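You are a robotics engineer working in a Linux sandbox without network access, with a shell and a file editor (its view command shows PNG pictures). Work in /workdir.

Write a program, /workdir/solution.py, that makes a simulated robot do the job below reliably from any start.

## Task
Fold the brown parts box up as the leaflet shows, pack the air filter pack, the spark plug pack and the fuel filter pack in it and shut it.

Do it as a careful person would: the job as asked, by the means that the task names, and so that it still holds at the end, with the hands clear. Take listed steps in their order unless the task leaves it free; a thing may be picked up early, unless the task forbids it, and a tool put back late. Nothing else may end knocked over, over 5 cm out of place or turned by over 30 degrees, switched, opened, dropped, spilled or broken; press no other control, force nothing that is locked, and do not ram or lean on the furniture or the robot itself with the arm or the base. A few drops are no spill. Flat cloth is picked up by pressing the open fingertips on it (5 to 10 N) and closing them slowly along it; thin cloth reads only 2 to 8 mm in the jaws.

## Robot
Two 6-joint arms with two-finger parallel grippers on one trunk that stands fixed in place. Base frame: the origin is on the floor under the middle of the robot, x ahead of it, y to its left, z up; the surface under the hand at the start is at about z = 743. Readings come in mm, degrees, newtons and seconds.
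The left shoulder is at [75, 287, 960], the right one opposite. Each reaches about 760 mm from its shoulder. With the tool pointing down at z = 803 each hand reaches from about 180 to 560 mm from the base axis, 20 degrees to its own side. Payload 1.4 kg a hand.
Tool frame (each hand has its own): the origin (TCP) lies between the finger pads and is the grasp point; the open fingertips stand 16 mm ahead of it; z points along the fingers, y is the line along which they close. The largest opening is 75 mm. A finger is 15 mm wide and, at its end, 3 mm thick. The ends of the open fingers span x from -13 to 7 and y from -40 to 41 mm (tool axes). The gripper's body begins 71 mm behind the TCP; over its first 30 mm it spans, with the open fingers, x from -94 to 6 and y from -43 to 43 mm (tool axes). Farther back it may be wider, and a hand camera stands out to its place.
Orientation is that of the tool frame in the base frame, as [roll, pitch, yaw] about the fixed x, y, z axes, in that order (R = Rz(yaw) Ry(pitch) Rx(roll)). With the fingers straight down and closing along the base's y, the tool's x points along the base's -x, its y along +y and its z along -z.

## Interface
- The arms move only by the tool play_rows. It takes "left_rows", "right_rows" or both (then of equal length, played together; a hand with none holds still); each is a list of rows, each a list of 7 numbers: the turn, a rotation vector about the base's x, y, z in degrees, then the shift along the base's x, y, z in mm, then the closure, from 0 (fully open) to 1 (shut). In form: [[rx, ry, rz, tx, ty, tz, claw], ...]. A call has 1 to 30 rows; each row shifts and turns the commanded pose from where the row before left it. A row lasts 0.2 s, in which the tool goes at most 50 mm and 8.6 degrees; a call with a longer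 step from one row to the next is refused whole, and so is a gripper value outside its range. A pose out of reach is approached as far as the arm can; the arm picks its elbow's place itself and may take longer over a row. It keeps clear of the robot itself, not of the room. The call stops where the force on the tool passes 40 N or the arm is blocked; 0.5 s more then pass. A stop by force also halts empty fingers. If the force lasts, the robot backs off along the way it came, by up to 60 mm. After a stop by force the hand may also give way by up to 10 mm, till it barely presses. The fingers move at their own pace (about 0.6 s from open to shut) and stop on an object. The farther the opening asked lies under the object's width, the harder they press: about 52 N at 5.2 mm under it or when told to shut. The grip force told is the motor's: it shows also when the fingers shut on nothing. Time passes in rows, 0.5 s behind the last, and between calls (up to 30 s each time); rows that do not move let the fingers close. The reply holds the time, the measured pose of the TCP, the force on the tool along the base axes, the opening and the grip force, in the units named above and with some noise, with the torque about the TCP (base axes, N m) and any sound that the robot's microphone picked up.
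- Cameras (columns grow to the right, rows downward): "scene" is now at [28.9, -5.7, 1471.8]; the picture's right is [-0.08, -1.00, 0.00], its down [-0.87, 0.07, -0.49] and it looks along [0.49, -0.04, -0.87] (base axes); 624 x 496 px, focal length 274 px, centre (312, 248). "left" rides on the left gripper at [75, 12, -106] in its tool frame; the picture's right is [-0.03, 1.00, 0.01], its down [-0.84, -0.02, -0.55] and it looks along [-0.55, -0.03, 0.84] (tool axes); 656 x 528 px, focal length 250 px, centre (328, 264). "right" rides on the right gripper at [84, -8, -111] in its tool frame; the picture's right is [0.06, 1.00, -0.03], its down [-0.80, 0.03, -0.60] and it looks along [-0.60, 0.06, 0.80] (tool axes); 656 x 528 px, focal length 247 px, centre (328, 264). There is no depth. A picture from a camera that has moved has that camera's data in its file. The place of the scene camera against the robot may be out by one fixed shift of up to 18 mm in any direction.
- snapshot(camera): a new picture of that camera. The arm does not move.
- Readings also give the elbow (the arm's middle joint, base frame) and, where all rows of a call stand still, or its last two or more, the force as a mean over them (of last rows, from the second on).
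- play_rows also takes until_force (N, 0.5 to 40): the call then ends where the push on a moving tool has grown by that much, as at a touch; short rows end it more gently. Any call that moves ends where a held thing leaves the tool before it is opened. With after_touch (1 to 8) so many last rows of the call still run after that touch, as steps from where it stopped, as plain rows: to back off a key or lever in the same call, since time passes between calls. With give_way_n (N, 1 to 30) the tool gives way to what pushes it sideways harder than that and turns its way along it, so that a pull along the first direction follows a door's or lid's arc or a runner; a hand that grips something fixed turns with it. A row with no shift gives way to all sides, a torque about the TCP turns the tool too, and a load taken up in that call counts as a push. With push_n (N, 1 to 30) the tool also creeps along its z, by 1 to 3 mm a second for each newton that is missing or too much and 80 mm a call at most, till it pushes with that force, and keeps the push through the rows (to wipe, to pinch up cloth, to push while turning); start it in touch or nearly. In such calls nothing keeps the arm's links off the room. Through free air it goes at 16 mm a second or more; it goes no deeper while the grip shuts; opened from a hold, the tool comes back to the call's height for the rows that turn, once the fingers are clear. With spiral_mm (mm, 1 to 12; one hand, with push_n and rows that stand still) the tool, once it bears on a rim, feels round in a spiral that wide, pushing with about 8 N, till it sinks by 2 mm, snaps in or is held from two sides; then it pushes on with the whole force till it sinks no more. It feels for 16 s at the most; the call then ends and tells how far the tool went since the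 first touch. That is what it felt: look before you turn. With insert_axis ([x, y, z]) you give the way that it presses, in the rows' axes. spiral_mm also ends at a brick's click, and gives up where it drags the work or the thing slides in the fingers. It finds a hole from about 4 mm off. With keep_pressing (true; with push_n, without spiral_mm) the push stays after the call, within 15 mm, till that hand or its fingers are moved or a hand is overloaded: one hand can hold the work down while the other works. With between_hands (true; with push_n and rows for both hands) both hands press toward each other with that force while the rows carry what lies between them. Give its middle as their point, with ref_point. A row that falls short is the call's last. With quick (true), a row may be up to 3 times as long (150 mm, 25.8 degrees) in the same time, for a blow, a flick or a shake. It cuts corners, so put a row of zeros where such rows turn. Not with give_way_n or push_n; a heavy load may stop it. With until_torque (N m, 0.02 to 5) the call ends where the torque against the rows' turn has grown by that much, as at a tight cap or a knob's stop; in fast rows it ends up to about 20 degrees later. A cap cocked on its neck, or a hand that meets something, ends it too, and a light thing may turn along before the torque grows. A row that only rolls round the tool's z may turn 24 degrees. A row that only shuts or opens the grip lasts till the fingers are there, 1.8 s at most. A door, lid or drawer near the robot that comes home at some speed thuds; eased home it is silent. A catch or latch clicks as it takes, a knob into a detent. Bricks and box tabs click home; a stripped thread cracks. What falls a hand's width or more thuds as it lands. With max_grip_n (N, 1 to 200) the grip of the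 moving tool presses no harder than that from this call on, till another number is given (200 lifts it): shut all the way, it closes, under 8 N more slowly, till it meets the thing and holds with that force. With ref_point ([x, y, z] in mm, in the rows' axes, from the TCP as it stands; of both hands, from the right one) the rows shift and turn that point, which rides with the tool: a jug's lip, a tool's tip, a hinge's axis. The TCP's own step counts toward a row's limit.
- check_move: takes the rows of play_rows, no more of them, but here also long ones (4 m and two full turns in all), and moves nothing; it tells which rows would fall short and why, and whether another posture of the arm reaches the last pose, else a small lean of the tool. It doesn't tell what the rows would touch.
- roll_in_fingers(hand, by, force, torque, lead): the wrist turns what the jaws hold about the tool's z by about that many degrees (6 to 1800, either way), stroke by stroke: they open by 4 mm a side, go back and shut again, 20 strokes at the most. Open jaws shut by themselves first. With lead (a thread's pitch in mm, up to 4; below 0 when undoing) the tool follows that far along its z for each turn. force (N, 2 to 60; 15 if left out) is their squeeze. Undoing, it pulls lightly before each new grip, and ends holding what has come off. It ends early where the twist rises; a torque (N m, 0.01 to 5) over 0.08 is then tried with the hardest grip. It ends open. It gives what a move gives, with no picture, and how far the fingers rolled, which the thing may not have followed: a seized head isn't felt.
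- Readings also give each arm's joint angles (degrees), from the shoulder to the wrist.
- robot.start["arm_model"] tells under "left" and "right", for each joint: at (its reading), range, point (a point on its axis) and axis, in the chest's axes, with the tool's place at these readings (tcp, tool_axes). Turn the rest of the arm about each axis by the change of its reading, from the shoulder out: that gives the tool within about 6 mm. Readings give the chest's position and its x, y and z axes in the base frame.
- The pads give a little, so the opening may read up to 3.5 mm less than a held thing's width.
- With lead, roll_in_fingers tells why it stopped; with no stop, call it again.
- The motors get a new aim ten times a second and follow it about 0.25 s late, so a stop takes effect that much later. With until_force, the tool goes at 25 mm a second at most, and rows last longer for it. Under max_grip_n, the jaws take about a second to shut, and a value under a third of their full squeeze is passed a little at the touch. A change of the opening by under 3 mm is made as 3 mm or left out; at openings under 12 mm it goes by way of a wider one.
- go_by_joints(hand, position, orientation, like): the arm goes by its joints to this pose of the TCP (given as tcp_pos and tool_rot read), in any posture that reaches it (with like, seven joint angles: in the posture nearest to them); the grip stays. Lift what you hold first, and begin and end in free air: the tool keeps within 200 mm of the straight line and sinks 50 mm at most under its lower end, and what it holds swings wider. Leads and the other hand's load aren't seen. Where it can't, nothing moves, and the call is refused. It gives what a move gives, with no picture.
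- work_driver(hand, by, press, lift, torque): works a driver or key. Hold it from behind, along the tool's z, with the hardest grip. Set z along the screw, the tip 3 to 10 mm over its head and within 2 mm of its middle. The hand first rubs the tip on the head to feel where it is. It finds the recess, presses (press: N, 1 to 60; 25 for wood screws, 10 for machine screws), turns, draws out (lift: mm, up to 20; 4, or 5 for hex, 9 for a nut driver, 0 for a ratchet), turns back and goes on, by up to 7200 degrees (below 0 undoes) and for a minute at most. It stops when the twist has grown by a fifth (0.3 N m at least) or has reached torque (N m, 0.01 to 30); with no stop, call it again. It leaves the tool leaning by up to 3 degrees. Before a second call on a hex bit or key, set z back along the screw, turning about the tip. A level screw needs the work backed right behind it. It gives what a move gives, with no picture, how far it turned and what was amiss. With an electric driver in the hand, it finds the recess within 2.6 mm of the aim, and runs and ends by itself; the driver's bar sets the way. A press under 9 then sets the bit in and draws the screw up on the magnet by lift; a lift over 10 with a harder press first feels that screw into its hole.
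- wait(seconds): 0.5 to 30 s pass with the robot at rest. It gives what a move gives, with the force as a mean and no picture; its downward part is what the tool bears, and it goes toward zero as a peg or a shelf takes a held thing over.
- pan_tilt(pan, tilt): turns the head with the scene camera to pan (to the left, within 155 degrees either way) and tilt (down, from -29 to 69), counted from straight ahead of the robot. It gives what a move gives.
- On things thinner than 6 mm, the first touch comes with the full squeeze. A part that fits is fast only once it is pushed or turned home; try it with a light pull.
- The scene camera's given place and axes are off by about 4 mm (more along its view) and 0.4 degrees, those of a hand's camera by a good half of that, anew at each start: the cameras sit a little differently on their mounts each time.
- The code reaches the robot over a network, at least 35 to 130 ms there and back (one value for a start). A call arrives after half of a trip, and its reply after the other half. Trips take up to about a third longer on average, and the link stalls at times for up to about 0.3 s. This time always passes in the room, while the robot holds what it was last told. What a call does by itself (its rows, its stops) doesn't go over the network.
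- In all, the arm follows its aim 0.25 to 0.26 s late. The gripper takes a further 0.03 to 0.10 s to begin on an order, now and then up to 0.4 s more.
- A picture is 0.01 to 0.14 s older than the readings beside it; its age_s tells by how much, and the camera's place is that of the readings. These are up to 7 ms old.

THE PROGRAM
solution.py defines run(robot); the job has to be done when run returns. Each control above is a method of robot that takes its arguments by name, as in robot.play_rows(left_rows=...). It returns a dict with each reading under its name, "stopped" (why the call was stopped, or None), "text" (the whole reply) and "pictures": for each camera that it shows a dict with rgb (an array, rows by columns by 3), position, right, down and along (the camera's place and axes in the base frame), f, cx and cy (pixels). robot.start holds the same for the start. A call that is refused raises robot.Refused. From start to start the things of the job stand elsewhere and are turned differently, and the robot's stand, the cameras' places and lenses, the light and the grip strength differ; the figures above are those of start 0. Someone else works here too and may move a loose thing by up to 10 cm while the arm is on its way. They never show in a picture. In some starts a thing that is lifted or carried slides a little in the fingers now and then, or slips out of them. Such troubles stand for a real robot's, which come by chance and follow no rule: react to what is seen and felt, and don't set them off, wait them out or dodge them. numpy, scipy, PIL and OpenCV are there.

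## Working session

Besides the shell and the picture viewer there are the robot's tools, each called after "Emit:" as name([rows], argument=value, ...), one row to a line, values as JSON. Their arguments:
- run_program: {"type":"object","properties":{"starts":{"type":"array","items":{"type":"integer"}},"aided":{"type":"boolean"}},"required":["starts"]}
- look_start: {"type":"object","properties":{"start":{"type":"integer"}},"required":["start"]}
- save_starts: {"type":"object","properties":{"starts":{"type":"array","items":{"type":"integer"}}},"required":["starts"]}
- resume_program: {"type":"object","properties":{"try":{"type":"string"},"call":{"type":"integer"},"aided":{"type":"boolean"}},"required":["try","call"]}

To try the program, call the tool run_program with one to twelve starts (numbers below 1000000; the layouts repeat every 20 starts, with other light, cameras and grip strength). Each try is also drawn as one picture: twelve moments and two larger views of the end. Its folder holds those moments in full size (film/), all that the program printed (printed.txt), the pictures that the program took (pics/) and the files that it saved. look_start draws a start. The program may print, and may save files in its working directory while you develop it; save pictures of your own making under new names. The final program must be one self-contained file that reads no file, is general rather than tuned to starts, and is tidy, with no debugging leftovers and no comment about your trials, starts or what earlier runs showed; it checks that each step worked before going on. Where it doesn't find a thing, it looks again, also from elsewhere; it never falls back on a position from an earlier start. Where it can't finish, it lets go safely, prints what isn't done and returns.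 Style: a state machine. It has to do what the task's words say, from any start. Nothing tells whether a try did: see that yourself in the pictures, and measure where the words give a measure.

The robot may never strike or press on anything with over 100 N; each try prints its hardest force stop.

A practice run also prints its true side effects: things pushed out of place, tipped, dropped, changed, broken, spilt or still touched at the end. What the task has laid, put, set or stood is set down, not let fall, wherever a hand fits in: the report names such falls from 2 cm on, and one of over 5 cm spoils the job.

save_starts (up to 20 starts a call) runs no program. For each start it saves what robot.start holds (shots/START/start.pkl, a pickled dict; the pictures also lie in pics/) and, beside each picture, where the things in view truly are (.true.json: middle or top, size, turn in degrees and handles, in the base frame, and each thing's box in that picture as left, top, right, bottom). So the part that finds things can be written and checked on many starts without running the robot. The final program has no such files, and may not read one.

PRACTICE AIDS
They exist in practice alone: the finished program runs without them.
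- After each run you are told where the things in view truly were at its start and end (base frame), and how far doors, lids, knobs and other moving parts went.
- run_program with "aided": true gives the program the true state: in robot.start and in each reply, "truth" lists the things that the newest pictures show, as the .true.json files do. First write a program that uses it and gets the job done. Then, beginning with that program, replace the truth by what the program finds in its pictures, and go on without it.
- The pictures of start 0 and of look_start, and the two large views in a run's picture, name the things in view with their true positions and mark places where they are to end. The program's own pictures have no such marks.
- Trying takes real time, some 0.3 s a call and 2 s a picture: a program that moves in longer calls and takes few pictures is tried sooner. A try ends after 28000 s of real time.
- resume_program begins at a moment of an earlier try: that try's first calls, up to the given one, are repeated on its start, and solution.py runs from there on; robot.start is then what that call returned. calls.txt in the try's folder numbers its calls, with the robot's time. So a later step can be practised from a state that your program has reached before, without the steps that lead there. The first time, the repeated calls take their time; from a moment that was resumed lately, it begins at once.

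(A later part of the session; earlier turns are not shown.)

```bash
cd /workdir && cat src/main.py src/model.py src/dev.py; cat q.sh f.sh
```

```text
# ---- The job, as a state machine ----

STATES = {"survey": "finding the box and the packs", "clear": "making room", "place": "laying the box ready",
          "sides": "folding the sides up", "ears": "folding the ears in", "front": "rolling the front wall over",
          "lock": "locking its tabs", "pack": "packing", "wings": "folding the wings and the flap",
          "back": "folding the back wall up", "shut": "shutting the lid", "press": "pressing the lid home"}
MOST_FAILURES = 5
MOST_VISITS = 14


class Job(Packer):
    """Each state does what is left of one step, checks it and names the next state."""

    def __init__(self, robot):
        super().__init__(robot)
        self.goal = None
        self.packed = []
        self.visits = Counter()

    def unfolded(self, *names):
        return [name for name in names if self.angles[name] < (50 if name[:4] in ("side", "flap") else 70)]

    def astray(self):
        return gap(self.box @ pose([0, 40, 0]), self.goal @ pose([0, 40, 0]))

    def survey(self):
        self.bench = None
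        self.calibrate(self.find_box(), self.before_robot(*WORK_POSES[0]), FAR_STANDS)
        self.seek(PACKS)
        self.bench = Bench(next(self.look_around()), self.box, self.packs.values())
        self.goal = self.choose_work_pose()
        note("goal", self.goal[:2, 3], np.degrees(self.goal[1, 0]))
        return "clear"

    def clear(self):
        zone = self.work_zone(*[self.on_the_way(self.goal, t) for t in np.linspace(0.1, 1, 10)])
        for name, pack in self.packs.items():
            if name not in self.packed and (zone & self.bench.cover([pack.corners(-5)])).any():
                self.move_pack(name, self.free_spots(name, zone | self.bench.cover(blank_shapes(self.box), 14)))
                self.seek(self.loose_packs())
                return "clear"
        return "place"

    def place(self):
        view = self.find_box()
        shift, turn = self.astray()
        note("off", round(shift), round(turn))
        if shift > 6 + self.visits["place"] or turn > 2.2 + self.visits["place"] / 4:
            self.slide(self.goal)
            return "place"
        if not any(self.angles.values()):
            self.calibrate(view, self.box, NEAR_STANDS)
        return "sides"

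    def sides(self):
        for name in self.unfolded("side+", "side-"):
            if self.angles[name] < PRIED:
                self.pry(name, self.fore, -35 - 15 * sign_of(name))
        for name in self.unfolded("side+", "side-"):
            self.fold_side(name)
        return "sides" if self.unfolded("side+", "side-") else "ears"

    def ears(self):
        for hand, ear, stop in ((self.aft, "bear", 162.0), (self.fore, "fear", 154.0)):
            names, holder = self.unfolded(ear + "-", ear + "+"), self.other(hand)
            if names:
                if hand == self.fore and self.angles["inner"] < PRIED:
                    self.pry("inner", hand, -25, 39.0)
                self.park(hand)
                self.hold(holder, (0, 70 * self.end(holder)), self.across(holder, 5, 32), 22.0)
                for name in names:
                    self.fold_ear(name, hand, stop)
                self.park(hand)
                self.let_go(holder)
                return "ears"
        return "front" if self.unfolded("front") else "lock"

    def hold_floor(self):
        self.park(self.fore)
        self.hold(self.aft, (0, 40), self.across(self.aft, 5, 38), 24.0)

    def front(self):
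        if self.angles["front"] + self.angles["rim"] + self.angles["inner"] < PRIED:
            self.pry("inner", self.fore, -25, 34.0)
        self.hold_floor()
        self.rig.clicks = 0
        if self.angles["rim"] < 25:
            self.raise_front()
            self.crease_rim()
        self.roll_front()
        self.latch_front()
        self.withdraw(self.aft)
        return "lock"

    def lock(self):
        rim, R = np.array([0, -76.5, 55.0]), self.across(self.fore)
        self.hover(self.fore, rim, R, claw=1.0)
        self.sight_box(self.fore, 7.0)
        self.confirm(self.fore, "front")
        if self.press_down(self.fore, rim, R, 28.0) < 30:
            raise Trouble("the finger has not met the top of the front wall")
        if self.rig.clicks < 2 and self.visits["lock"] < 3:
            self.hold_floor()
            self.clamp()
            self.latch_front()
            self.withdraw(self.aft)
            return "lock"
        self.rise(self.fore)
        self.confirm(self.fore, "front")
        return "pack"

    def loose_packs(self):
        return [name for name in PACKS if name not in self.packed]

    def pack(self):
        for name in self.loose_packs():
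            self.seek([name])
            if not self.is_boxed(name, self.packs[name]):
                self.box_pack(name)
            self.packed.append(name)
        return "wings"

    def wings(self):
        self.park(*HANDS)
        names = self.unfolded("wing+", "wing-", "flap")
        for name in names:
            if self.angles[name] < PRIED:
                self.pry(name, self.aft, 235 * abs(sign_of(name)), 32.0)
        for name in names:
            self.fold_lid_panel(name)
        return "wings" if names else "back"

    def back(self):
        self.clamp()
        if self.angles["back"] < 10:
            self.lift_lid()
        self.raise_back()
        self.unclamp()
        self.confirm(self.fore, "back")
        return "shut"

    def shut(self):
        self.swing_lid()
        self.judge_lid()
        return "press" if self.angles["back"] + self.angles["lid"] > 155 else "back"

    def press(self):
        top = np.array([0, -58.0, 54.0])
        if self.inspect() < 162:
            raise Trouble("the flap is not tucked in")
        self.hover(self.fore, top, hand_frame(), claw=1.0, height=60)
        self.sight_box(self.fore)
        self.press_down(self.fore, top, hand_frame(), 3.0 + 2 * self.visits["press"])
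        if self.inspect() < 175:
            raise Trouble("the lid does not stay down")
        return "done"

    def judge_lid(self):
        """Reads from the head camera how the back wall and the lid stand."""
        self.park(*HANDS, safe=230)
        view = next(self.look_around())
        self.angles.update(self.judge(view, {"back": (*range(0, 80, 8), 88), "lid": range(0, 91, 10)}))
        if self.locate(view, 10.0) < 0.35:
            raise Trouble("the box is not where it was")

    def inspect(self):
        """Measures from behind the box how far round the nearly shut lid has come; level is 180 degrees."""
        self.park(self.fore)
        self.hover(self.aft, np.array([0, 70, 165.0]), self.across(self.aft, 0, 30), claw=0.0, height=0)
        self.rig.rest()
        self.sight_box(self.aft, 10.0, ["lid"], [{"back": 87.0, "lid": lid} for lid in (68.0, 80.0, 91.0)])
        self.park(self.aft)
        return self.angles["back"] + self.angles["lid"]

    # Trouble

    def stand_clear(self):
        """Sets down what is carried, lets go and takes both hands clear, as far as that goes."""
        holder_last = sorted(HANDS, key=lambda hand: -self.arm[hand].push[2])
        for step in ([self.put_back] if self.load else []) + [partial(self.withdraw, hand) for hand in holder_last]:
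            try:
                step()
            except (Trouble, self.rig.robot.Refused) as trouble:
                print(f"While letting go: {trouble}")
        self.rig.carrying = False

    def take_stock(self, state):
        """Looks at how things stand after a failure; gives the state from which to go on."""
        if state == "survey":
            return state
        if state in ("back", "shut", "press"):
            self.judge_lid()
            return "press" if self.angles["back"] + self.angles["lid"] > 155 else "back"
        if state in ("front", "lock"):
            self.angles["front"] = 45.0
        view = self.find_box()
        if state in ("front", "lock"):
            self.angles.update(self.judge(view, {"front": range(0, 91, 15), "rim": (0, 50, 90), "inner": (0, 50, 90)}))
            state = "front" if self.unfolded("front") else "lock"
        shift, turn = self.astray()
        if state in ("clear", "place") or (shift > 35 or turn > 7 or abs(self.box[0, 3] - 394) > 18) and not self.packed:
            self.seek(PACKS)
            self.visits["place"] = 0
            return "clear"
        return state


def run(robot):
    job, state, failures, failed = Job(robot), "survey", Counter(), False
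    while state != "done":
        if failures[state] >= MOST_FAILURES or job.visits[state] >= MOST_VISITS:
            job.stand_clear()
            print("Not done:", ", ".join(list(STATES.values())[list(STATES).index(state):]) + ".")
            return
        try:
            if failed:
                state, failed = job.take_stock(state), False
            job.visits[state] += 1
            state = getattr(job, state)()
        except (Trouble, robot.Refused) as trouble:
            print(f"Trouble in {STATES[state]}: {trouble}")
            failures[state] += 1
            failed = True
            job.stand_clear()
    print("The box is folded, packed and shut.")


# ---- The box as a chain of flat panels (mm; x across, y toward the lid, z up, origin mid-floor) ----

THICK = 2.8


def _mirror(points, sx, sy):
    return [(x * sx, y * sy) for x, y in points]


def _both_sides(half):
    return half + _mirror(half, -1, 1)[::-1]


def _panels():
    """name: (parent, point on the crease, outward direction, outline in the flat blank)."""
    table = {"floor": (None, (0, 0), (0, 0), _both_sides([(96.5, -81.5), (96.5, 81.5)]))}
    table["front"] = ("floor", (0, -81.5), (0, -1), _both_sides([(97.8, -81.5), (97.8, -134.5)]))
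    table["rim"] = ("front", (0, -134.5), (0, -1), _both_sides([(93, -134.5), (93, -141.5)]))
    table["inner"] = ("rim", (0, -141.5), (0, -1), _both_sides([(93, -141.5), (91, -193.5)]))
    table["back"] = ("floor", (0, 81.5), (0, 1), _both_sides([(97.8, 81.5), (97.8, 135)]))
    table["lid"] = ("back", (0, 135), (0, 1), _both_sides([(92, 135), (92, 288.5)]))
    table["flap"] = ("lid", (0, 288.5), (0, 1), _both_sides([(88, 288.5), (77, 333.5)]))
    ear = [(99.5, 78.5), (99.5, 138), (137, 138), (147.5, 119), (147.5, 78.5)]
    wing = [(91.5, 282), (137.5, 264), (137.5, 190), (128, 170), (115, 152), (105, 143), (91.5, 139)]
    for s, tag in ((1, "+"), (-1, "-")):
        side = [(96.5, -78.5), (149.5, -78.5), (149.5, 78.5), (96.5, 78.5)]
        table["side" + tag] = ("floor", (96.5 * s, 0), (s, 0), _mirror(side, s, 1))
        table["fear" + tag] = ("side" + tag, (0, -78.5), (0, -1), _mirror(ear, s, -1))
        table["bear" + tag] = ("side" + tag, (0, 78.5), (0, 1), _mirror(ear, s, 1))
        table["wing" + tag] = ("lid", (91.5 * s, 0), (s, 0), _mirror(wing, s, 1))
    return table


PANELS = _panels()
NAMES = list(PANELS)


def panel_poses(angles):
    """Each panel's map from flat-blank to box coordinates, for these fold angles."""
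    out = {}
    for name, (parent, point, away, _) in PANELS.items():
        if parent is None:
            out[name] = np.eye(4)
        else:
            axis = np.array([away[1], -away[0], 0.0])
            out[name] = out[parent] @ turn_about(np.array([*point, 0.0]), axis, angles.get(name, 0.0))
    return out


def stacked_poses(angles):
    return np.array(list(panel_poses(angles).values()))

import pickle, base64, zlib, io, traceback, sys, copy
np.set_printoptions(suppress=True, linewidth=200, precision=1)
SHORT = {'left side': 'side-', 'right side': 'side+', 'left front ear': 'fear-', 'right front ear': 'fear+', 'left back ear': 'bear-', 'right back ear': 'bear+', 'front wall': 'front', 'wall top': 'rim', 'inner wall': 'inner', 'back wall': 'back', 'lid': 'lid', 'lid flap': 'flap', 'left lid wing': 'wing-', 'right lid wing': 'wing+'}
class Proxy:
    def __init__(s, robot, n=0):
        s._r = robot; s.n = n; s.start = robot.start; s.Refused = robot.Refused; s.truth = {}; s.t = 0
        s._note(robot.start)
    def _note(s, r):
        for t in r.get('truth', []) or []:
            s.truth[t['name'].replace('brown parts box ', '')] = t
        s.t = r.get('t', s.t)
        known = ('t:', 'stops so far', 'chest', 'head', 'taken') + tuple(h + k for h in ('left_', 'right_') for k in ('tcp_pos', 'tool_rot', 'contact_force', 'wrist_torque', 'grip_', 'joint a', 'elbow', 'mean force')) + ('left joints allow', 'right joints allow')
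        for line in r.get('text', '').splitlines():
            if not line.startswith(known): print('   #', s.n, line[:200])
    def __getattr__(s, k):
        f = getattr(s._r, k)
        def g(**kw):
            r = f(**kw); s.n += 1; s._note(r); return r
        return g
class _P(pickle.Pickler):
    def persistent_id(s, o):
        if isinstance(o, Proxy): return 'robot'
        if isinstance(o, type) and o.__name__ in globals() and globals()[o.__name__] is o and o.__module__ == Proxy.__module__: return 'c:' + o.__name__
class _U(pickle.Unpickler):
    def persistent_load(s, i): return s.robot if i == 'robot' else globals()[i[2:]]
def save_state(job, tag):
    f = io.BytesIO(); _P(f).dump(job.__dict__)
    open('state_%s_%d.pkl' % (tag, job.rig.robot.n), 'wb').write(zlib.compress(f.getvalue()))
    open('views.pkl', 'wb').write(pickle.dumps(VIEWS))
def load_state(robot):
    u = _U(io.BytesIO(zlib.decompress(base64.b64decode(RESUME[1])))); u.robot = Proxy(robot, RESUME[0])
    job = Job(u.robot) if 'arm_model' in robot.start else Job.__new__(Job); job.__dict__.update(u.load())
    return job
LAST = {}; VIEWS = []; STOP = None
def true_angles(job):
    swap = {'+': '-', '-': '+'} if job.flip[1, 1] < 0 else {}
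    return {SHORT[k][:-1] + swap.get(SHORT[k][-1], SHORT[k][-1]): t['now'] for k, t in job.rig.robot.truth.items() if k in SHORT}
def note(*a, end='\n'):
    print(' ' if end else '', *a, end=end)
def _truth(job, *cams, tag=''):
    r = job.rig.robot
    if not r.truth: return
    for c in cams or ('scene',): job.look(c); VIEWS[-1]['tag'] = tag
    b = r.truth.get('brown parts box', {})
    print('T', tag, 'n%d' % r.n, *['%.0f' % v for v in (*b['centre'], b['yaw'], b['tilt'])] if b else '', 'd', (job.box[:3, 3] - b['centre']).round() if b else '',
          ' '.join('%s=%.0f' % (k, v) for k, v in true_angles(job).items() if abs(v - LAST.get(k, 0)) > 1.9 and LAST.update({k: v}) is None))
    for k in PACKS:
        t = r.truth.get(k)
        if t and np.abs(np.array(t['centre']) - LAST.get(k, 0)).max() > 2: LAST[k] = t['centre']; print('T  ', k[:5], t['centre'], t['yaw'], t['tilt'], t['size'])
note.truth = _truth
_look = Workplace.look
def _logged_look(job, camera):
    v = _look(job, camera); r = job.rig.robot
    VIEWS.append(dict(n=r.n, cam=camera, C=v.camera(), f=v.f, centre=v.centre, gripper=cv2.imencode('.png', v.gripper)[1], box=job.box.copy(), angles=dict(job.angles), true=true_angles(job), tag='',
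                      truth=copy.deepcopy({k: r.truth[k] for k in ('brown parts box', *PACKS) if k in r.truth}), hands={h: (a.true_pose(), a.width, a.q_read.copy()) for h, a in job.arm.items()}))
    return v
Workplace.look = _logged_look
def _after(name):
    f = getattr(Job, name)
    def g(job, *a, **k):
        out = f(job, *a, **k)
        hand = next((x for x in a if isinstance(x, str) and x in HANDS), None)
        _truth(job, 'scene', tag=name + (':' + a[0] if a and isinstance(a[0], str) else ''))
        return out
    setattr(Job, name, g)
for _n in ('fold_side', 'fold_ear', 'crease_rim', 'latch_front', 'press_down', 'fold_lid_panel', 'raise_back', 'swing_lid', 'inspect'): _after(_n)
def run(robot):
    job, state = (load_state(robot), RESUME[2]) if RESUME else (Job(Proxy(robot)), 'survey')
    failures, failed = Counter(), False
    if not hasattr(job, 'visits'): job.visits = Counter()
    try:
        while state not in (None, 'done', STOP) and failures[state] < MAXF and job.visits[state] < 8:
            try:
                if failed: state, failed = job.take_stock(state), False
                print('== ', state, 'call', job.rig.robot.n, 't', job.rig.robot.t); job.visits[state] += 1
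                state = getattr(job, state)()
                _truth(job, tag='end'); save_state(job, state)
            except (Trouble, robot.Refused) as e:
                print('!! Trouble', state, job.rig.robot.n, e, *[f.name for f in traceback.extract_tb(e.__traceback__)][2:]); failures[state] += 1; failed = True
                job.stand_clear(); _truth(job, tag='clear'); save_state(job, 'trouble')
    except Exception: traceback.print_exc(file=sys.stdout); save_state(job, 'error')
    print('FINAL', state, ' '.join('%s=%.0f' % kv for kv in true_angles(job).items()))
    print(' ' * 3000)
#!/bin/bash
# q.sh RUN [grep pattern]: compact log
for d in $(ls -d runs/${1}*); do echo "## $d"; sed -z -E 's/ *# [0-9]+ stops so far[^\n]*\n//g' $d/printed.txt | sed 's/ *$//' | grep -v '^$' | grep -v -E '^  survey|\^|^    |^  File|Traceback' | grep -E "${2:-.}" | sed -E 's/\[ +/[/g; s/  +/ /g; s/\. / /g; s/\.\]/]/g; s/ filter pack| plug pack//g; s/the commanded pose is now the measured one//' | cut -c1-${W:-170}; done
W=${W:-260} ./q.sh $1 "${2:-.}" | sed -E 's/ ?T ([a-z_:+-]+ )?n[0-9]+ ([-0-9]+ [-0-9]+) [0-9]+ ([-0-9]+) [0-9]+ d \[[^]]*\]/ T \1\2 \3/' | grep -v -E "^T (air|spark|fuel)"
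```

```bash
cd /workdir && cat src/arm.py
```

```text
# ---- Arms ----

HANDS = ("left", "right")
TIP = np.array([4.0, 0.0, 16.0])     # end of the shut fingers, tool frame
OPENING = 75.0
UP = np.array([0.0, 0.0, 1.0])
LEVEL = np.array([1.0, 1.0, 0.0])
HAND_CORNERS = np.array([[0, 86, -80], [0, -86, -80], [110, 0, -106], [100, 30, -135], [100, -30, -135], [-110, 0, -80]], float)
TRUNK = (152.0, 410.0, 922.0)        # the robot's body reaches this far ahead, sideways and up
PLAY = 0.14
SAG = 1.5
STIFFNESS = np.array([80.0, 75.0, 80.0, 13.0, 10.0, 10.0])


class Trouble(Exception):
    """A step cannot be carried out."""


def first(results):
    return next((r for r in results if r is not None), None)


def between(A, B, t):
    return pose(A[:3, 3] + (B[:3, 3] - A[:3, 3]) * t, rot(rotvec(B[:3, :3] @ A[:3, :3].T) * t) @ A[:3, :3])


def gap(A, B):
    return np.linalg.norm(B[:3, 3] - A[:3, 3]), np.linalg.norm(rotvec(B[:3, :3] @ A[:3, :3].T))


def tool_at(point, R, local=TIP):
    """Tool pose with orientation R that puts a point of the tool at the given place."""
    return pose(np.asarray(point, float) - R @ local, R)


def near_trunk(T):
    return (np.abs(apply(T, HAND_CORNERS)) < TRUNK).all(1).any()


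class Way:
    """A way point: true tool pose, closure, and the force that the fingertips are to exert there."""

    def __init__(self, T=None, claw=None, push=None, at=TIP, step=None, rows=1, exact=True):
        self.T, self.claw, self.push, self.at, self.step, self.rows = T, claw, push, at, step, rows
        self.exact = exact               # if not, what lies out of reach on the way there is left out
        self.also = None                 # a second point and its force


class Arm:
    """One arm: its readings, its commanded pose and the calibration that links them to the truth."""

    def __init__(self, name, start):
        self.name = name
        self.side = 1 if name == "left" else -1
        chest = pose(start["chest position"], np.array(start["chest axes"]).T)
        self.chain = Chain(start["arm_model"][name], chest)
        self.base_offset = np.zeros(6)   # true joint angles less their readings, over all postures
        self.offset = np.zeros(6)        # and in the present one
        self.mount = np.zeros(6)         # the camera's shift and turn on its bracket
        self.claw = 0.0
        self.swing = 0.0                 # way the first joint last turned, for its play
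        self.q_read = None
        self.read(start)
        self.sync(np.zeros(6))
        self.doubt = 0.0

    def read(self, reply):
        n = self.name
        q = np.array(reply[n + "_joint angles"], float)[JOINTS]
        if self.q_read is not None:
            self.swing = float(np.clip(self.swing + (q[0] - self.q_read[0]) / PLAY, -1, 1))
        self.q_read = q
        R = Rot.from_euler("xyz", reply[n + "_tool_rot"], degrees=True).as_matrix()
        self.as_read = pose(reply[n + "_tcp_pos"], R)
        self.force = np.array(reply.get(n + "_mean force", reply[n + "_contact_force"]), float)
        self.width = float(reply[n + "_grip_width"])

    def sync(self, push):
        """Reckons the commanded pose from the readings, after a call that fell short."""
        self.q, self.push, self.doubt = self.q_read.copy(), push, 1.0
        self.aim = self.chain.fk(self.q + self.wind_up(self.q, push))

    def trim(self):
        """In free air, draws a commanded pose that is in doubt toward the measured one."""
        share = 1.0 if gap(self.aim, self.as_read)[0] > 10 else self.doubt
        self.aim, self.doubt = between(self.aim, pose(UP * SAG) @ self.as_read, share), share / (1 + share)

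    def wind_up(self, q, push):
        """How far to command the soft joints past q so that the fingertips push with this force."""
        if not np.any(push):
            return np.zeros(6)
        T, points, axes = self.chain.frames(q)
        torque = (np.cross(axes, T[:3, 3] - points) @ push[:3] + axes @ push[3:]) / 1000
        return np.degrees(torque / STIFFNESS)

    def state(self):
        _, points, axes = self.chain.frames(self.q_read)
        return points, axes, self.as_read.copy(), self.swing

    def true_pose(self, state=None, offset=None):
        points, axes, T, swing = state or self.state()
        dq = (self.offset if offset is None else offset) - np.array([PLAY * swing, 0, 0, 0, 0, 0])
        for j in range(5, -1, -1):
            T = turn_about(points[j], axes[j], dq[j]) @ T
        return T

    def goal(self):
        """Where the tool truly is if it has reached its command."""
        return self.chain.fk(self.q + self.offset)

    def solve(self, T, q=None):
        """Commanded joint angles for a true pose, or None if out of reach."""
        q, miss = self.chain.ik(T, (self.q if q is None else q) + self.offset)
        q = q - self.offset
        return q if miss < 0.5 and self.chain.margin(q) > 0.5 and q[2] > 8 and not near_trunk(T) else None

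    def leans(self, T, local, most):
        """The pose, and then the same leaned more and more about a point of the tool, the way that eases the reach."""
        point = apply(T, local)
        toward = (self.chain.point[0] - point) * LEVEL
        axis = unit(np.cross(UP, toward)) if np.linalg.norm(toward) > 370 else np.array([0.0, 1.0, 0.0])
        return (turn_about(point, axis, angle) @ T for angle in np.arange(0, most + 1, 2.0))

    def solve_anew(self, T):
        """The same, from the usual elbow-up posture."""
        shoulder = self.chain.point[0]
        wrist = apply(T, [-44, 0, -190]) - shoulder
        heading = np.degrees(np.arctan2(wrist[1], wrist[0]))
        turn = heading * np.sign(self.chain.axis[0][2])
        for roll in (0, 80, -80):
            q = self.solve(T, np.array([turn, 45, 85, 50, 90, roll], float))
            if q is not None:
                return q
        return None


class Rig:
    """The robot, moved in calibrated coordinates."""

    def __init__(self, robot):
        self.robot = robot
        self.arm = {h: Arm(h, robot.start) for h in HANDS}
        self.clicks = 0
        self.stopped = None
        self.carrying = False            # a card that gives way between the jaws is not a lost load

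    def take(self, reply):
        for arm in self.arm.values():
            arm.read(reply)
        self.stopped = reply["stopped"]
        self.clicks += sum(line.count("click") for line in reply["text"].splitlines() if line.startswith("heard"))
        return reply

    def play(self, tracks, **options):
        """Plays lists of (joint angles, closure, push), one entry a row. False if the robot stopped short."""
        done, count = 0, max(map(len, tracks.values()))
        while done < count:
            rows, entry = {h: [] for h in tracks}, []
            while done < count:
                states = {h: track[min(done, len(track) - 1)] for h, track in tracks.items()}
                ends = {h: self.arm[h].chain.fk(q + self.arm[h].wind_up(q, push)) for h, (q, _, push) in states.items()}
                shift, turn = np.max([gap(self.arm[h].aim, T) for h, T in ends.items()], 0)
                pieces = int(max(shift / 48, turn / 8.3) / (3 if options.get("quick") else 1)) + 1
                if len(entry) + pieces > 30:
                    break
                for h, T in ends.items():
                    arm = self.arm[h]
                    arm.q, arm.claw, arm.push = states[h]
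                    step = np.r_[rotvec(T[:3, :3] @ arm.aim[:3, :3].T), T[:3, 3] - arm.aim[:3, 3]] / pieces
                    rows[h] += [[*step.tolist(), float(np.clip(arm.claw, 0, 1))]] * pieces
                    arm.aim = T
                done += 1
                entry += [done] * pieces
            reply = self.take(self.robot.play_rows(**{h + "_rows": r for h, r in rows.items()}, **options))
            if self.stopped or "out of reach" in reply["text"]:
                for h in {*tracks, *re.findall(r"stopped in row \d+ \((left|right)", reply["text"])}:
                    self.arm[h].sync(self.arm[h].push * (not self.stopped))
                slipped = re.search(r"row (\d+).*held thing left", reply["text"])
                if self.carrying or not slipped:
                    return False
                done = entry[min(int(slipped.group(1)), len(entry)) - 1]
                done -= done == count and len(entry) > 1
        return True

    def track(self, hand, points, step=30.0, turn=6.0):
        """Rows through way points, in straight pieces."""
        arm = self.arm[hand]
        T, q, c, F = arm.goal(), arm.q, arm.claw, arm.push
        out = []
        for w in points:
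            goal = T if w.T is None else w.T
            c1 = c if w.claw is None else w.claw
            F1 = np.zeros(6) if w.push is None else np.r_[w.push, np.cross(goal[:3, :3] @ w.at, w.push)]
            if w.also:
                F1 = F1 + np.r_[w.also[1], np.cross(goal[:3, :3] @ w.also[0], w.also[1])]
            shift, angle = gap(T, goal)
            n = max(int(max(shift / (w.step or step), angle / turn, np.linalg.norm((F1 - F)[:3]) / 5) - 1e-6) + 1, w.rows)
            for k in range(1, n + 1):
                reached = first(arm.solve(P, q) for P in arm.leans(between(T, goal, k / n), w.at, 8 if w.exact else 20))
                if reached is None and w.exact and shift + angle > 0.1:
                    raise Trouble(f"the {hand} hand cannot reach {np.round(goal[:3, 3])}")
                q = q if reached is None else reached
                out.append((q, c + (c1 - c) * k / n, F + (F1 - F) * k / n))
            T, c, F = goal, c1, F1
        return out

    def move(self, hand, points, step=30.0, turn=6.0, **options):
        return self.play({hand: self.track(hand, points, step, turn)}, **options)

    def joint_track(self, hand, q_goal, claw=None):
        """Rows that turn the joints evenly, bowed out as far as it takes to pass the robot's body."""
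        arm = self.arm[hand]
        middle = (arm.q + q_goal) / 2

        def curve(n):
            return [arm.q + (q_goal - arm.q) * t + 4 * t * (1 - t) * bow for t in np.linspace(0, 1, n + 1)]

        for out in range(0, 81, 20):
            bow = arm.chain.ik(pose([out, 0, out / 2]) @ arm.chain.fk(middle), middle)[0] - middle
            if not any(near_trunk(arm.chain.fk(q + arm.offset)) for q in curve(14)[1:-1]):
                break
        n = 1
        while True:
            Ts = [arm.chain.fk(q) for q in curve(n)]
            worst = max(max(d / 40, a / 7.5) for d, a in map(gap, Ts, Ts[1:]))
            if worst <= 1:
                return [(q, arm.claw if claw is None else claw, np.zeros(6)) for q in curve(n)[1:]]
            n = max(n + 1, int(n * worst))

    def grip(self, hand, claw, **options):
        return self.play({hand: [(self.arm[hand].q, claw, self.arm[hand].push)] * 2}, **options)

    def rest(self, seconds=0.5):
        self.take(self.robot.wait(seconds=seconds))

    def look(self, camera):
        picture = self.robot.snapshot(camera=camera)["pictures"][camera]
        return View(picture, self.arm.get(camera))
```

```bash
cd /workdir && ./f.sh 076_start38 | sed -n '/==  *wings/,$p' | head -70; echo; ./f.sh 076_start40 | sed -n '/==  *wings/,$p' | head -90
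```

```text
== wings call 626 t 897.3
 locate right 0.9 [-0.1 -0.6] {}
 pry 0 60.0 44.7 locate right 0.83 [-1.4 -1.6] {'wing+': 11}
 saw 11 T 403 74 175 wing+=14
 locate right 0.68 [1.2 0.6] {}
 pry 0 62.7 44.7 locate right 0.58 [-2 1.3] {'wing-': 18}
 saw 18 T 403 74 175 wing-=8
 locate right 0.83 [1 -2.1] {}
 pry 0 64.5 46.5 locate right 0.92 [1 -0.9] {'flap': 19}
 saw 19 T 403 75 175 flap=18
 hold left [-2.7 -10.3 -4.3] [-2.2 1.5 26.7]
 locate right 0.85 [-4.2 -1.7] {'wing+': 9}
 16/2/1 24/2/2 32/3/3 39/4/3 51/4/3 65/5/2 80/4/2 89/4/2 101/5/1 122/5/1 134/4/1 147/4/0 161/4/-0 170/4/-2 170/4/-2 170/5/-2 171/6/-1 171/7/-1 171/8/-2 171/9/-1 171/9/-1
 T 403 75 175 wing+=172
 T fold_lid_panel:wing+ 403 75 175 wing+=102
 hold left [-3.3 -6.6 -3.2] [0 0.4 26.7]
 locate right 0.73 [7.3 -1.1] {'wing-': 5}
 17/2/2 38/2/-4 60/1/-1 75/0/1 88/0/1 101/0/2 112/0/-0 124/0/-0 139/0/-0 150/0/-1 163/0/-1 176/1/0
 T 403 75 175
!! Trouble wings 719 the finger has missed the panel wing- g fold_lid_panel overfold
 T clear 404 75 175
 blank [419 -69 749.2 -8 ] 0.5949167
 locate scene 0.14 [-14.7 1 ] {}
 blank [407 -60 749.2 -6 ] 0.60550207
 locate scene 0.31 [-3.4 -6.1] {}
 blank [410 -75 749.2 -6 ] 0.60328484
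 locate scene 0.24 [-4.5 -14.1] {}
 blank [419 -69 749.2 -8 ] 0.5742694
 locate scene 0.15 [-12 2.4] {}
 blank [311 -108 749.2 -30 ] 0.47541115
 locate scene 0.22 [2.6 -2.5] {}
 blank [410 -81 749.2 -8 ] 0.5646841
 locate scene 0.17 [-14.3 -6.5] {}
 blank [410 -66 749.2 -6 ] 0.5857181
 locate scene 0.17 [-7.2 -2.6] {}
 blank [407 -63 749.2 -6 ] 0.5627001
 locate scene 0.28 [-6.2 -7.6] {}
 blank [410 -78 749.2 -6 ] 0.59222555
 locate scene 0.25 [-7.6 -4.7] {}
 blank [422 -66 749.2 -8 ] 0.5723111
 locate scene 0.16 [-16.1 -2.4] {}
 blank [428 237 749.2 -94 ] 0.49136373
 locate scene 0.23 [-6 -17.3] {}
 blank [410 -81 749.2 -8 ] 0.55061203
 locate scene 0.17 [-15 -7.2] {}
!! Trouble wings 752 the box is not to be seen find_box
 T clear 404 75 175
 blank [419 -69 749.2 -8 ] 0.60042423
 locate scene 0.15 [-11.8 0.3] {}
 blank [407 -63 749.2 -6 ] 0.60017616
 locate scene 0.29 [-4.3 -3.6] {}
 blank [410 -78 749.2 -6 ] 0.5981422
 locate scene 0.27 [-4.8 -14 ] {}
 blank [413 -66 749.2 -6 ] 0.5752529
 locate scene 0.24 [-4.4 1.1] {}
 blank [311 -108 749.2 -30 ] 0.47811338
 locate scene 0.21 [3 -1.2] {}
 blank [410 -81 749.2 -8 ] 0.55539757
 locate scene 0.18 [-14.1 -7.9] {}
 blank [413 -69 749.2 -10 ] 0.57706887
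 locate scene 0.19 [-11.3 1.8] {}
 blank [407 -63 749.2 -6 ] 0.5808127
 locate scene 0.23 [-6 -11.9] {}
 blank [407 -75 749.2 -6 ] 0.59898895
 locate scene 0.27 [-4 -7.7] {}
 blank [419 -69 749.2 -8 ] 0.56515265
 locate scene 0.15 [-13.3 -0.3] {}
 blank [308 -102 749.2 -32 ] 0.4748169
 locate scene 0.22 [3.2 2.1] {}
 blank [410 -81 749.2 -8 ] 0.5540015

== wings call 466 t 664.5
 locate left 0.89 [1.5 -1.1] {}
 pry 0 59.8 46.3 locate left 0.93 [-1 -1.5] {'wing+': 10}
 saw 10 T 391 -70 0 wing+=16
 locate left 0.82 [1.2 1.3] {}
 pry 0 63.1 48.6 locate left 0.81 [1.1 -0.6] {'wing-': 15}
 saw 15 T 392 -71 -1 wing-=19
 locate left 0.83 [-0.2 -0.1] {}
 pry 0 63.8 52.9 locate left 0.8 [-0.1 -2.8] {'flap': 19}
 saw 19 T 392 -74 -1 flap=19
 hold right [-4.4 -8.7 -8.4] [-2.2 -2 26 ]
 locate left 0.84 [-7.2 -3 ] {'wing+': 17}
 16/2/4 22/2/5 30/3/5 38/4/4 53/4/1 67/4/-1 75/4/-2 85/5/-4 100/5/-4 115/5/-6 130/5/-3 142/4/-3 155/4/-3 165/4/-4 172/5/-4 172/6/-4 173/6/-4 173/7/-4 174/7/-4 173/8/-4 173/9/-4 174/9/-4
 T 392 -74 -1 wing+=172
 T fold_lid_panel:wing+ 392 -74 -1 wing+=103
 hold right [-1.8 -6.2 -5.5] [-3.4 -1.9 26 ]
 locate left 0.81 [8 -1.3] {'wing-': 13}
 24/2/-2 33/1/5 37/1/9 40/3/9 45/4/9 48/6/9 54/7/9 129/8/35 158/7/30 177/5/7
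 T 392 -74 -1 wing-=21
 T fold_lid_panel:wing- 392 -74 -1
 hold right [-4.4 -6.2 -8.1] [-1 -2 26.4]
 locate left 0.69 [-2.2 4.2] {'flap': 1}
 29/2/-4 31/1/-1 38/2/-1 48/3/-1 63/3/-1 72/3/-1 87/4/-1 102/3/-1 119/3/-1
 T 392 -74 -1 flap=118
 T fold_lid_panel:flap 392 -74 -1 flap=60
 T end 392 -74 -1
== wings call 584 t 831.9
 T end 392 -74 -1
== back call 587 t 838.2
 locate right 0.58 [0.4 -0.5] {}
 wall 8.8
 flap 12.3
 flap 2.6
 T 392 -73 0 lid=13 flap=50
 8/0/-1 13/0/-1 18/0/-0 23/0/-0 27/0/1 32/0/1 36/0/0 40/0/0 44/0/0 49/0/1 53/0/-0 58/0/-2 63/0/-1 67/0/0 72/0/1 76/0/2 81/0/2 86/0/2 91/0/2 96/0/2
 15/2/9 21/1/6 26/1/5
 T 392 -73 0 back=90 lid=27 flap=60
 T raise_back 392 -73 0 back=54 lid=11
 locate right 0.72 [-0.8 0.1] {}
 judge right {'back': 35}
 T end 392 -74 -1
== shut call 629 t 896.2
 T 392 -75 -1 back=90 lid=55 bear+=90
 lag [-1.8 15 2.4]
 T 391 -75 -2 back=85 lid=72 wing-=16 flap=113
 lag [2.2 8.1 -5.6]
 T 391 -74 -2 lid=81 flap=111
 T 390 -86 -2 flap=93
 T swing_lid 390 -88 -2 lid=71 wing-=14 flap=64
 judge scene {'back': 64, 'lid': 30}
 locate scene 0.76 [-0.6 -1.8] {}
 T end 390 -88 -2 back=49 lid=46 bear+=86
== back call 662 t 938.8
 locate right 0.54 [0.2 -2.5] {}
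 locate right 0.69 [0.3 -1.3] {'lid': 26}
 wall 8.8
 7/0/0 13/0/1 18/0/-1 23/0/-0 28/0/-1 32/0/-1 37/0/-1 42/0/-2 48/0/-3 53/0/-1 59/0/-0 65/0/-0 71/0/2 77/0/3 82/0/3 87/0/3 92/0/3 98/0/3
 19/2/8 26/1/8 29/0/26 31/1/31 32/1/31 33/1/31 34/2/30
 T 391 -80 -2 back=74 lid=56 wing+=100 bear+=110 inner=91
 T raise_back 391 -80 -2 lid=47
 locate right 0.73 [-0 -0.6] {}
 judge right {'back': 0}
 locate right 0.51 [0.5 3.7] {}
 judge right {'back': 105}
 T end 392 -80 -2 back=50 bear+=87 rim=88
== shut call 701 t 985.6
 T 393 -77 -2 back=73 lid=57 wing+=107 bear+=106 side+=92
 lag [0.7 15 3.8]
 T 391 -70 -3 back=86 lid=77 wing+=102 flap=87 bear+=90
 lag [2.4 15 -15 ]
 T 391 -70 -3
 T 391 -71 -3 lid=84 flap=63
 T swing_lid 390 -73 -3 lid=76 wing-=9
 judge scene {'back': 48, 'lid': 50}
 locate scene 0.58 [-2.8 4.6] {}
 T end 390 -74 -3 back=49 lid=48
== back call 734 t 1029.2
 locate right 0.57 [1.1 0 ] {}
 wall 8.8
 8/0/-1 13/0/-0 19/0/0 25/0/-0 30/0/-1 35/0/-1 40/0/-1 45/0/-2 51/0/-2 56/0/-1 62/0/-1 67/0/-2 73/0/-0 79/0/2 84/0/4 90/0/3 95/0/4
 15/2/11 21/1/8 24/1/11 26/1/22 27/1/26 28/2/26 29/2/29 30/2/30 31/3/31 33/3/33 34/4/35 35/4/36 36/4/37 36/5/38 36/6/37 37/6/37
 T 391 -72 -3 back=70 lid=62 wing+=121 flap=59 bear+=114
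 T raise_back 391 -72 -3 lid=49 wing+=102 bear+=88
 locate right 0.72 [-0.1 -0.1] {}
 judge right {'back': 95}
 T end 391 -72 -3 back=51
== shut call 779 t 1082.8
 T 392 -76 -4 back=67 lid=59 wing+=105 bear+=106
 lag [1.9 15 11.5]
 T 393 -78 -4 back=55 lid=76 wing+=138 flap=107 bear+=89
```

```bash
cd /workdir && cat tmp/lib.py; cat tmp/mos.py; sed -n '/^def find_blank/,/^class\|^def [a-z]*(/p' src/view.py | head -50; grep -n "^def \|^class " src/view.py src/find.py src/pack.py
```

```text
import sys; sys.path.insert(0,'/workdir/tmp')
from u import *
for _n in ('kin','model','arm','view','find'): exec(compile(open(f'/workdir/src/{_n}.py').read(),_n,'exec'))
np.set_printoptions(suppress=True,linewidth=200,precision=2)
import glob
def note(*a,**k): pass
def views(run):
    d=glob.glob(f'/workdir/runs/{run}*')[0]; V=pickle.load(open(d+'/views.pkl','rb')); fs=sorted(glob.glob(d+'/pics/*.png'),key=lambda f:int(f.split('/')[-1].split('_')[0])); fs=fs[-len(V):]
    st=start(7); arms={h:Arm(h,st) for h in HANDS}
    for r,f in zip(V,fs):
        assert r['cam'] in f
        v=View.__new__(View); v.rgb=cv2.imread(f)[...,::-1].copy(); v.log=np.log(v.rgb.astype(np.float32)+6); v.f=r['f']; v.centre=r['centre']; v.arm=arms.get(r['cam']); v.name=r['cam']
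        v.camera=lambda *a,C=r['C']:C; v.gripper=cv2.imdecode(r['gripper'],0); v.slope=v.bench=None; v.r=r
        for h,(T,w,q) in r['hands'].items():
            if h!=v.name: a=arms[h]; a.width=w; a.q_read=q; a.as_read=T; v.hide(a)
        yield v
def align(v,box,angles):
    x=np.zeros(6); S=stacked_poses(angles); T=inv(v.camera())@box
    f=lambda x:T@small_pose(x)@S
    for reach in (10,5,3) if v.arm else (4,3,3):
        m,n=match_edges(v,f(x),reach); x,e=gauss_newton(lambda x:misses(v,f(x),m),x,0,np.array([3,3,1.5,.3,.3,1]),max(.6,reach/5))
    return box@small_pose(x),x,(abs(e)<1.2).sum()/max(n,40)
def overlay(v,box,angles,size=(400,320)):
    P=inv(v.camera())@box@stacked_poses(angles); Q=place(P,EDGE_OWNER,EDGE); uv=v.pixels(Q[in_sight(P,Q)]); m=v.rgb[...,::-1]
    if v.arm is None: c=v.project(apply(box,[0,60,0])).astype(int); o=c-[110,88]; k=size[0]/220; m=m[o[1]:o[1]+176,o[0]:o[0]+220]
    else: o=0; k=size[0]/656
    m=cv2.resize(m,size,interpolation=cv2.INTER_CUBIC); m=cv2.convertScaleAbs(m,alpha=min(2,235/np.percentile(m,97)))
    for p in (uv-o+.5)*k-.5:
        if 0<=p[0]<size[0]-1 and 0<=p[1]<size[1]-1: m[int(round(p[1])),int(round(p[0]))]=(255,255,0)
    return m if v.arm is None else m[::-1,::-1]
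def sheet(ims,cols=3):
    ims=list(ims)
    while len(ims)%cols: ims.append(ims[0]*0)
    cv2.imwrite('/workdir/tmp/a.png',np.vstack([np.hstack(ims[i:i+cols]) for i in range(0,len(ims),cols)]))
import sys,glob,cv2,numpy as np
# mos.py run cols scale sel...   sel: index into sorted pics (python slice or int); hand pics are turned upright
fs=sorted(glob.glob(glob.glob(f'/workdir/runs/{sys.argv[1]}*')[0]+'/pics/*.png'))
cols=int(sys.argv[2]); sc=float(sys.argv[3]); sel=[]
for a in sys.argv[4:]:
    if a in('left','right','scene'): fs=[f for f in fs if a in f]; continue
    sel+= fs[slice(*[int(x) if x else None for x in a.split(':')])] if ':' in a else [fs[int(a)]]
ims=[]
for f in sel:
    m=cv2.imread(f)
    if 'scene' in f: m=cv2.resize(m[130:380,157:467],(656,528),interpolation=cv2.INTER_CUBIC)
    else: m=m[::-1,::-1].copy()
    m=cv2.convertScaleAbs(m,alpha=min(2,235/np.percentile(m,97)))
    m=cv2.resize(m,None,fx=sc,fy=sc,interpolation=cv2.INTER_AREA); cv2.putText(m,f.split('/')[-1][:-4],(3,14),0,.5,(0,255,255),1); ims.append(m)
while len(ims)%cols: ims.append(ims[0]*0)
cv2.imwrite('/workdir/tmp/a.png',np.vstack([np.hstack(ims[i:i+cols]) for i in range(0,len(ims),cols)]))
def find_blank(view, z, angles):
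    """Searches a picture for the panels that lie flat: [x, y, z, yaw] and the share of their outline that shows."""
    cell = 3.0
    xs, ys = np.arange(-100, 1000, cell), np.arange(-750, 750, cell)
    grid = np.stack([*np.meshgrid(xs, ys, indexing="ij"), np.full((len(xs), len(ys)), z)], -1)
    top = sample(cv2.GaussianBlur(view.log, (0, 0), 0.7), view.project(grid))
    light = cv2.GaussianBlur(top @ BENCH_OVER_CARD, (0, 0), 1.0)
    gx, gy = np.gradient(light)
    warm = cv2.erode((top[..., 0] - top[..., 2] > 0.12).astype(np.uint8), np.ones((5, 5), np.uint8))
    size = np.maximum(np.hypot(gx, gy), 0.03)
    gx, gy = np.nan_to_num(gx / size * warm), np.nan_to_num(gy / size * warm)
    best = (0, None)
    flat = place(stacked_poses(angles), EDGE_OWNER[_free], OUTLINE)[:, 2] < 6
    P, N = OUTLINE[flat][::2], OUTWARD[flat][::2]
    i0, i1, j0, j1 = 100, 250, 130, 370
    for yaw in np.arange(-180, 180, 2.0):
        shifts = np.round(P @ rz(yaw).T / cell).astype(int)
        score = np.zeros((i1 - i0, j1 - j0), np.float32)
        for (di, dj, _), n in zip(shifts, N @ rz(yaw).T):
            a = max(0, -(i0 + di))
            window = (slice(i0 + di + a, i1 + di), slice(j0 + dj, j1 + dj))
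            part = np.maximum(gx[window] * n[0] + gy[window] * n[1], 0) ** 2
            score[a:a + len(part)] += part
        i, j = np.unravel_index(score.argmax(), score.shape)
        if score[i, j] > best[0]:
            best = (score[i, j], np.array([xs[i0 + i], ys[j0 + j], z, yaw]))
    return best[1], best[0] / len(P)


def place(poses, owner, P):
src/view.py:5:class View:
src/view.py:64:def small_pose(m):
src/view.py:68:def sample(image, uv, outside=np.nan):
src/view.py:77:def in_polygon(polygon, P):
src/view.py:86:def edge_samples(step=5.0):
src/view.py:109:def flat_pose(b):
src/view.py:113:def find_blank(view, z, angles):
src/view.py:142:def place(poses, owner, P):
src/view.py:147:def fill(mask, view, corners):
src/view.py:156:def card_mask(view, poses, panels=range(len(NAMES))):
src/view.py:164:def silhouette(view, poses):
src/view.py:182:def match_edges(view, poses, reach):
src/view.py:204:def misses(view, poses, matches):
src/view.py:209:def in_sight(poses, Q):
src/view.py:220:def family(name):
src/view.py:225:def edge_evidence(view, poses, panels):
src/view.py:244:def first_hits(poses, rays, panels):
src/view.py:256:def region_costs(view, box, choices):
src/view.py:292:def gripper_parts(width):
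src/view.py:299:def find_fingertips(view):
src/view.py:320:def gauss_newton(residuals, x, prior, sigma, scale, rounds=4):
src/view.py:340:def wrist_turn(view, B):
src/view.py:360:def lock_on(view, T, reaches):
src/view.py:370:class Survey:
src/find.py:10:class Pack:
src/find.py:20:def coloured_patches(view, name):
src/find.py:33:def find_packs(view, name, z):
src/find.py:55:class Bench:
src/find.py:105:def blank_shapes(box):
src/pack.py:10:def grasp(pack, turn, pitch, roll):
src/pack.py:15:def raised(T, height):
src/pack.py:19:class Packer(Folder):
```

```bash
cd /workdir && for r in 076 075 068; do for d in runs/${r}_*; do ./f.sh $(basename $d) | grep -A1 -E "^ locate.*\{'wing-'" | cut -c1-150 | tr '\n' ' ' ; echo " $(basename $d)"; done; done | grep locate
```

```text
 locate left 0.63 [5.8 -0.2] {'wing-': 28}  36/2/-12 45/0/1 51/1/3 57/2/3 71/3/2 78/3/2 90/4/2 103/4/2 116/4/2 131/4/2 145/4/1 159/4/1 170/4/0 170/4/-0 170/5/0 170/6/0 170/7/0 171/8/-0 171/9/-0  076_start31
 locate left 0.58 [2.1 0.4] {'wing-': 16}  20/2/-2 29/2/0 35/2/3 41/3/3 48/4/2 64/5/2 85/5/2 91/3/1 102/5/1 115/5/0 131/5/-0 145/4/-1 160/4/-2 172/4/-2 173/4/-3 173/5/-3 173/5/-3 174/6/-3 174/  076_start32
 locate left 0.62 [2.4 -2.5] {'wing-': 16}  25/2/-3 33/1/5 36/2/7 40/3/7 46/4/7 53/6/7 71/6/7 98/6/6 116/4/6 131/3/5 145/3/5 156/3/4 169/3/3 171/3/3 171/4/3 171/5/3 171/6/3 171/7/3 172/8/3 172/  076_start34
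 locate right 0.73 [7.3 -1.1] {'wing-': 5}  17/2/2 38/2/-4 60/1/-1 75/0/1 88/0/1 101/0/2 112/0/-0 124/0/-0 139/0/-0 150/0/-1 163/0/-1 176/1/0  076_start38
 locate left 0.66 [5.5 -1.4] {'wing-': 22}  27/2/-12 35/0/-1 42/1/2 49/2/2 58/3/1 70/4/1 80/4/1 87/4/0 98/5/0 113/5/-0 128/5/-1 141/5/-2 157/5/-3 168/4/-4 169/5/-4 169/6/-4 170/7/-4 170/8/-4 17  076_start39
 locate left 0.81 [8 -1.3] {'wing-': 13}  24/2/-2 33/1/5 37/1/9 40/3/9 45/4/9 48/6/9 54/7/9 129/8/35 158/7/30 177/5/7  076_start40
 locate left 0.72 [2.7 -2 ] {'wing-': 15}  17/2/-4 29/2/-2 34/2/2 39/3/2 46/4/1 59/5/1 82/5/1 90/4/-0 102/5/-1 117/5/-0 133/4/-0 148/4/-1 162/4/-2 167/3/-1 168/5/1 170/6/2 171/7/3 171/8/3 172/  076_start42
 locate left 0.76 260 [5 -2.8 -0.1] {'wing-': -2.0}  17/2/-4 29/2/-2 33/2/2 39/3/2 48/4/2 65/5/1 80/4/1 89/4/1 99/4/1 115/5/1 134/4/1 150/3/1 166/3/1 173/3/0 173/3/0 173/4/0 173/5/0 173/5/0 173/6/0 173/  075_start30
 locate left 0.89 237 [5.9 -1.6 1.1] {'wing-': -5.0}  22/2/-3 32/1/2 35/2/4 41/3/4 49/4/4 57/5/4 77/6/4 94/5/4 110/4/4 125/4/4 138/3/3 153/3/3 168/3/2 170/3/2 170/4/2 170/5/2 170/6/2 171/7/2 171/8/2 171/  068_start24
 locate left 0.57 212 [2.9 -4.1 -0.2] {'wing-': -0.0}  17/2/-2 28/2/-1 34/2/1 40/3/1 47/4/1 59/5/0 84/5/-0 90/4/-1 99/5/-1 114/5/-1 130/5/-2 146/5/-2 164/4/-3 172/3/-4 172/4/-4 173/5/-4 173/6/-4 173/6/-4   068_start33
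 locate left 0.55 207 [2 -4.7 -0.4] {'wing-': -10.0}  locate left 0.55 217 [0.2 -3.5 -0.1] {'wing-': 1.0}  17/2/-4 27/2/-1 33/2/2 39/3/2 43/4/2 54/6/2 78/6/2 88/4/1 102/5/1 119/5/1 135/4/1 150/4/0 161/3/-1 165/4/1 167/5/4 169/6/5 171/8/6 171/9/7 171/9/7  068_start34
 locate left 0.8 246 [3.1 -6.2 -0.2] {'wing-': 2.0}  24/2/-9 32/1/-1 36/1/2 41/3/1 53/4/0 70/4/-0 82/4/-0 87/4/-1 98/5/-1 111/5/-1 127/5/-1 142/5/-2 160/4/-2 166/4/-3 171/5/-2 171/6/-2 171/7/-2 171/7/-2  068_start36
```

```bash
cd /workdir && for r in 076; do for d in runs/${r}_*; do ./f.sh $(basename $d) | grep -A1 -E "^ locate.*\{'(side.|flap)'" | grep -E "^ [0-9]+/" | cut -c1-150 ; echo " $(basename $d)"; done; done
```

```text
 13/2/-4 23/2/-4 31/3/-3 40/3/-3 50/4/-4 64/5/-4 84/4/-5 92/3/-5 104/4/-4 117/4/-4 126/4/-4 136/5/-4 139/5/-4 141/7/-3 143/9/-4 146/10/-3 151/12/-2 15
 21/2/-4 30/1/-1 36/2/1 43/3/1 53/4/1 66/4/1 84/4/1 93/4/1 105/4/2 120/4/2 134/4/1 137/4/2 140/5/2 143/7/2 143/8/2 144/9/2 145/9/2 147/10/2
 25/2/-3 29/1/-0 37/2/-1 45/3/-1 61/4/-1 67/3/-1 81/4/-1 95/4/-2 110/4/-2 122/4/-2
 076_start31
 14/2/-1 21/2/-0 27/3/1 37/4/1 49/4/1 65/4/1 79/4/2 91/4/2 101/4/2 121/5/2 138/3/2 140/3/-7 142/4/-7 144/6/-6 147/8/-6 148/9/-5 150/11/-5 152/12/-5 15
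 17/2/-3 26/2/-2 34/2/0 41/3/1 52/4/1 63/4/2 72/5/2 94/5/3 104/4/4 121/4/4 137/4/5 141/3/4 143/4/5 144/5/4 145/6/5 146/7/5
 24/2/-4 30/1/-2 38/2/-1 46/3/-1 61/4/-1 71/4/-1 85/4/-2 98/4/-2 113/4/-1 124/4/-1
 076_start32
 15/2/-5 25/2/-5 34/2/-5 43/3/-4 55/4/-2 70/4/-2 85/3/-2 93/3/-2 101/4/-2 118/5/-1 138/4/-0 139/3/-6 141/5/-6 144/7/-6 146/8/-6 148/10/-5 150/11/-5 15
 21/2/-2 30/1/1 36/2/2 42/3/2 54/4/2 67/4/1 86/4/1 93/3/1 105/4/2 119/4/1 134/4/1 138/4/1 141/5/1 143/7/1 144/8/1 145/8/1 145/9/1 146/10/1
 28/2/-1 31/1/2 38/2/1 48/3/1 61/4/1 73/4/0 88/4/0 103/3/-1 116/3/-2 121/3/-1
 076_start34
 13/2/-6 24/2/-6 31/2/-4 40/3/-4 50/4/-3 65/4/-3 83/4/-3 93/3/-3 100/4/-3 115/4/-2 131/4/-1 140/4/-3 143/4/-5 145/6/-5 148/8/-5 150/9/-4 152/10/-4 154
 20/2/-4 30/2/-2 37/2/0 43/3/1 54/4/-0 70/4/0 86/4/1 94/3/0 107/4/2 121/4/2 136/4/2 139/4/1 141/5/2 143/6/2 144/7/1 145/8/2 146/8/2 147/9/2
 076_start35
 13/2/-6 21/2/-5 31/3/-4 41/3/-0 49/4/1 61/4/1 75/4/2 89/4/2 98/4/2 119/5/2 135/4/1 141/3/-2 143/4/-4 144/6/-4 148/8/-3 150/9/-3 152/10/-3 153/11/-3 1
 23/2/-4 32/1/1 37/2/3 45/3/3 53/4/4 65/4/3 85/5/4 95/4/4 111/4/5 126/4/5 137/3/5 140/4/5 142/5/5 143/6/5 145/7/5 145/7/5 147/8/5
 076_start37
 22/2/-3 30/1/-1 38/2/-0 45/3/1 57/4/-1 75/4/-2 85/3/-3 95/4/-4 110/4/-3 126/4/-3 137/4/-3 139/4/-5 140/5/-5 144/7/-5 146/9/-5 149/10/-4 150/12/-4 152
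 20/2/-5 29/1/-1 35/2/0 43/3/0 52/4/1 64/4/1 79/5/-0 92/4/-0 105/4/0 118/4/1 133/4/1 139/4/1 141/5/1 142/6/1 144/7/2 145/8/1 146/8/1 146/9/2
 076_start38
 14/2/-7 24/2/-7 33/2/-6 43/3/-4 53/4/-2 65/4/-1 78/4/-1 92/4/-1 100/4/-1 115/5/0 135/4/1 143/3/-3 145/4/-6 148/6/-6 150/7/-5 151/9/-5 153/10/-5 154/1
 20/2/-3 30/1/-1 36/2/1 44/3/2 53/4/1 70/4/1 84/4/1 92/4/1 102/4/1 116/5/1 132/5/1 136/4/1 140/6/1 141/7/1 142/8/1 143/9/1 145/10/1 146/11/1 146/11/1
 24/2/-2 30/1/0 39/2/-0 47/3/-0 60/4/-1 64/4/-1 78/5/-1 95/5/-2 113/4/-2 124/4/-3
 076_start39
 15/2/-4 26/2/-4 35/2/-4 44/3/-2 58/3/-2 75/3/-3 86/3/-3 95/3/-3 104/4/-3 119/4/-3 132/4/-3 137/4/-3 140/5/-3 142/7/-3 145/8/-3 148/10/-3 150/11/-2 15
 17/2/0 27/2/2 33/2/3 42/3/3 53/4/3 63/4/3 82/5/2 92/4/2 104/4/3 121/4/3 134/4/3 138/4/3 141/5/3 142/6/3 143/7/3 144/8/3 145/9/3 146/10/3
 29/2/-4 31/1/-1 38/2/-1 48/3/-1 63/3/-1 72/3/-1 87/4/-1 102/3/-1 119/3/-1
 076_start40
 15/2/-5 25/2/-4 34/3/-2 43/3/2 53/4/3 62/4/3 75/5/3 88/5/2 96/5/1 114/5/-0 137/5/0 139/3/-7 139/5/-7 142/7/-7 143/8/-7 146/10/-7 150/12/-6 152/13/-5 
 19/2/-4 29/2/-1 35/2/0 43/3/0 52/4/1 64/4/1 83/5/-0 93/4/0 107/4/1 123/4/1 137/3/1 141/3/1 142/5/1 144/6/1 145/6/1 145/7/1 146/8/1
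 24/2/-4 28/1/-1 35/2/-1 44/3/-2 58/4/-2 67/4/-2 80/4/-3 96/4/-3 114/4/-2 121/3/-2
 076_start42
```

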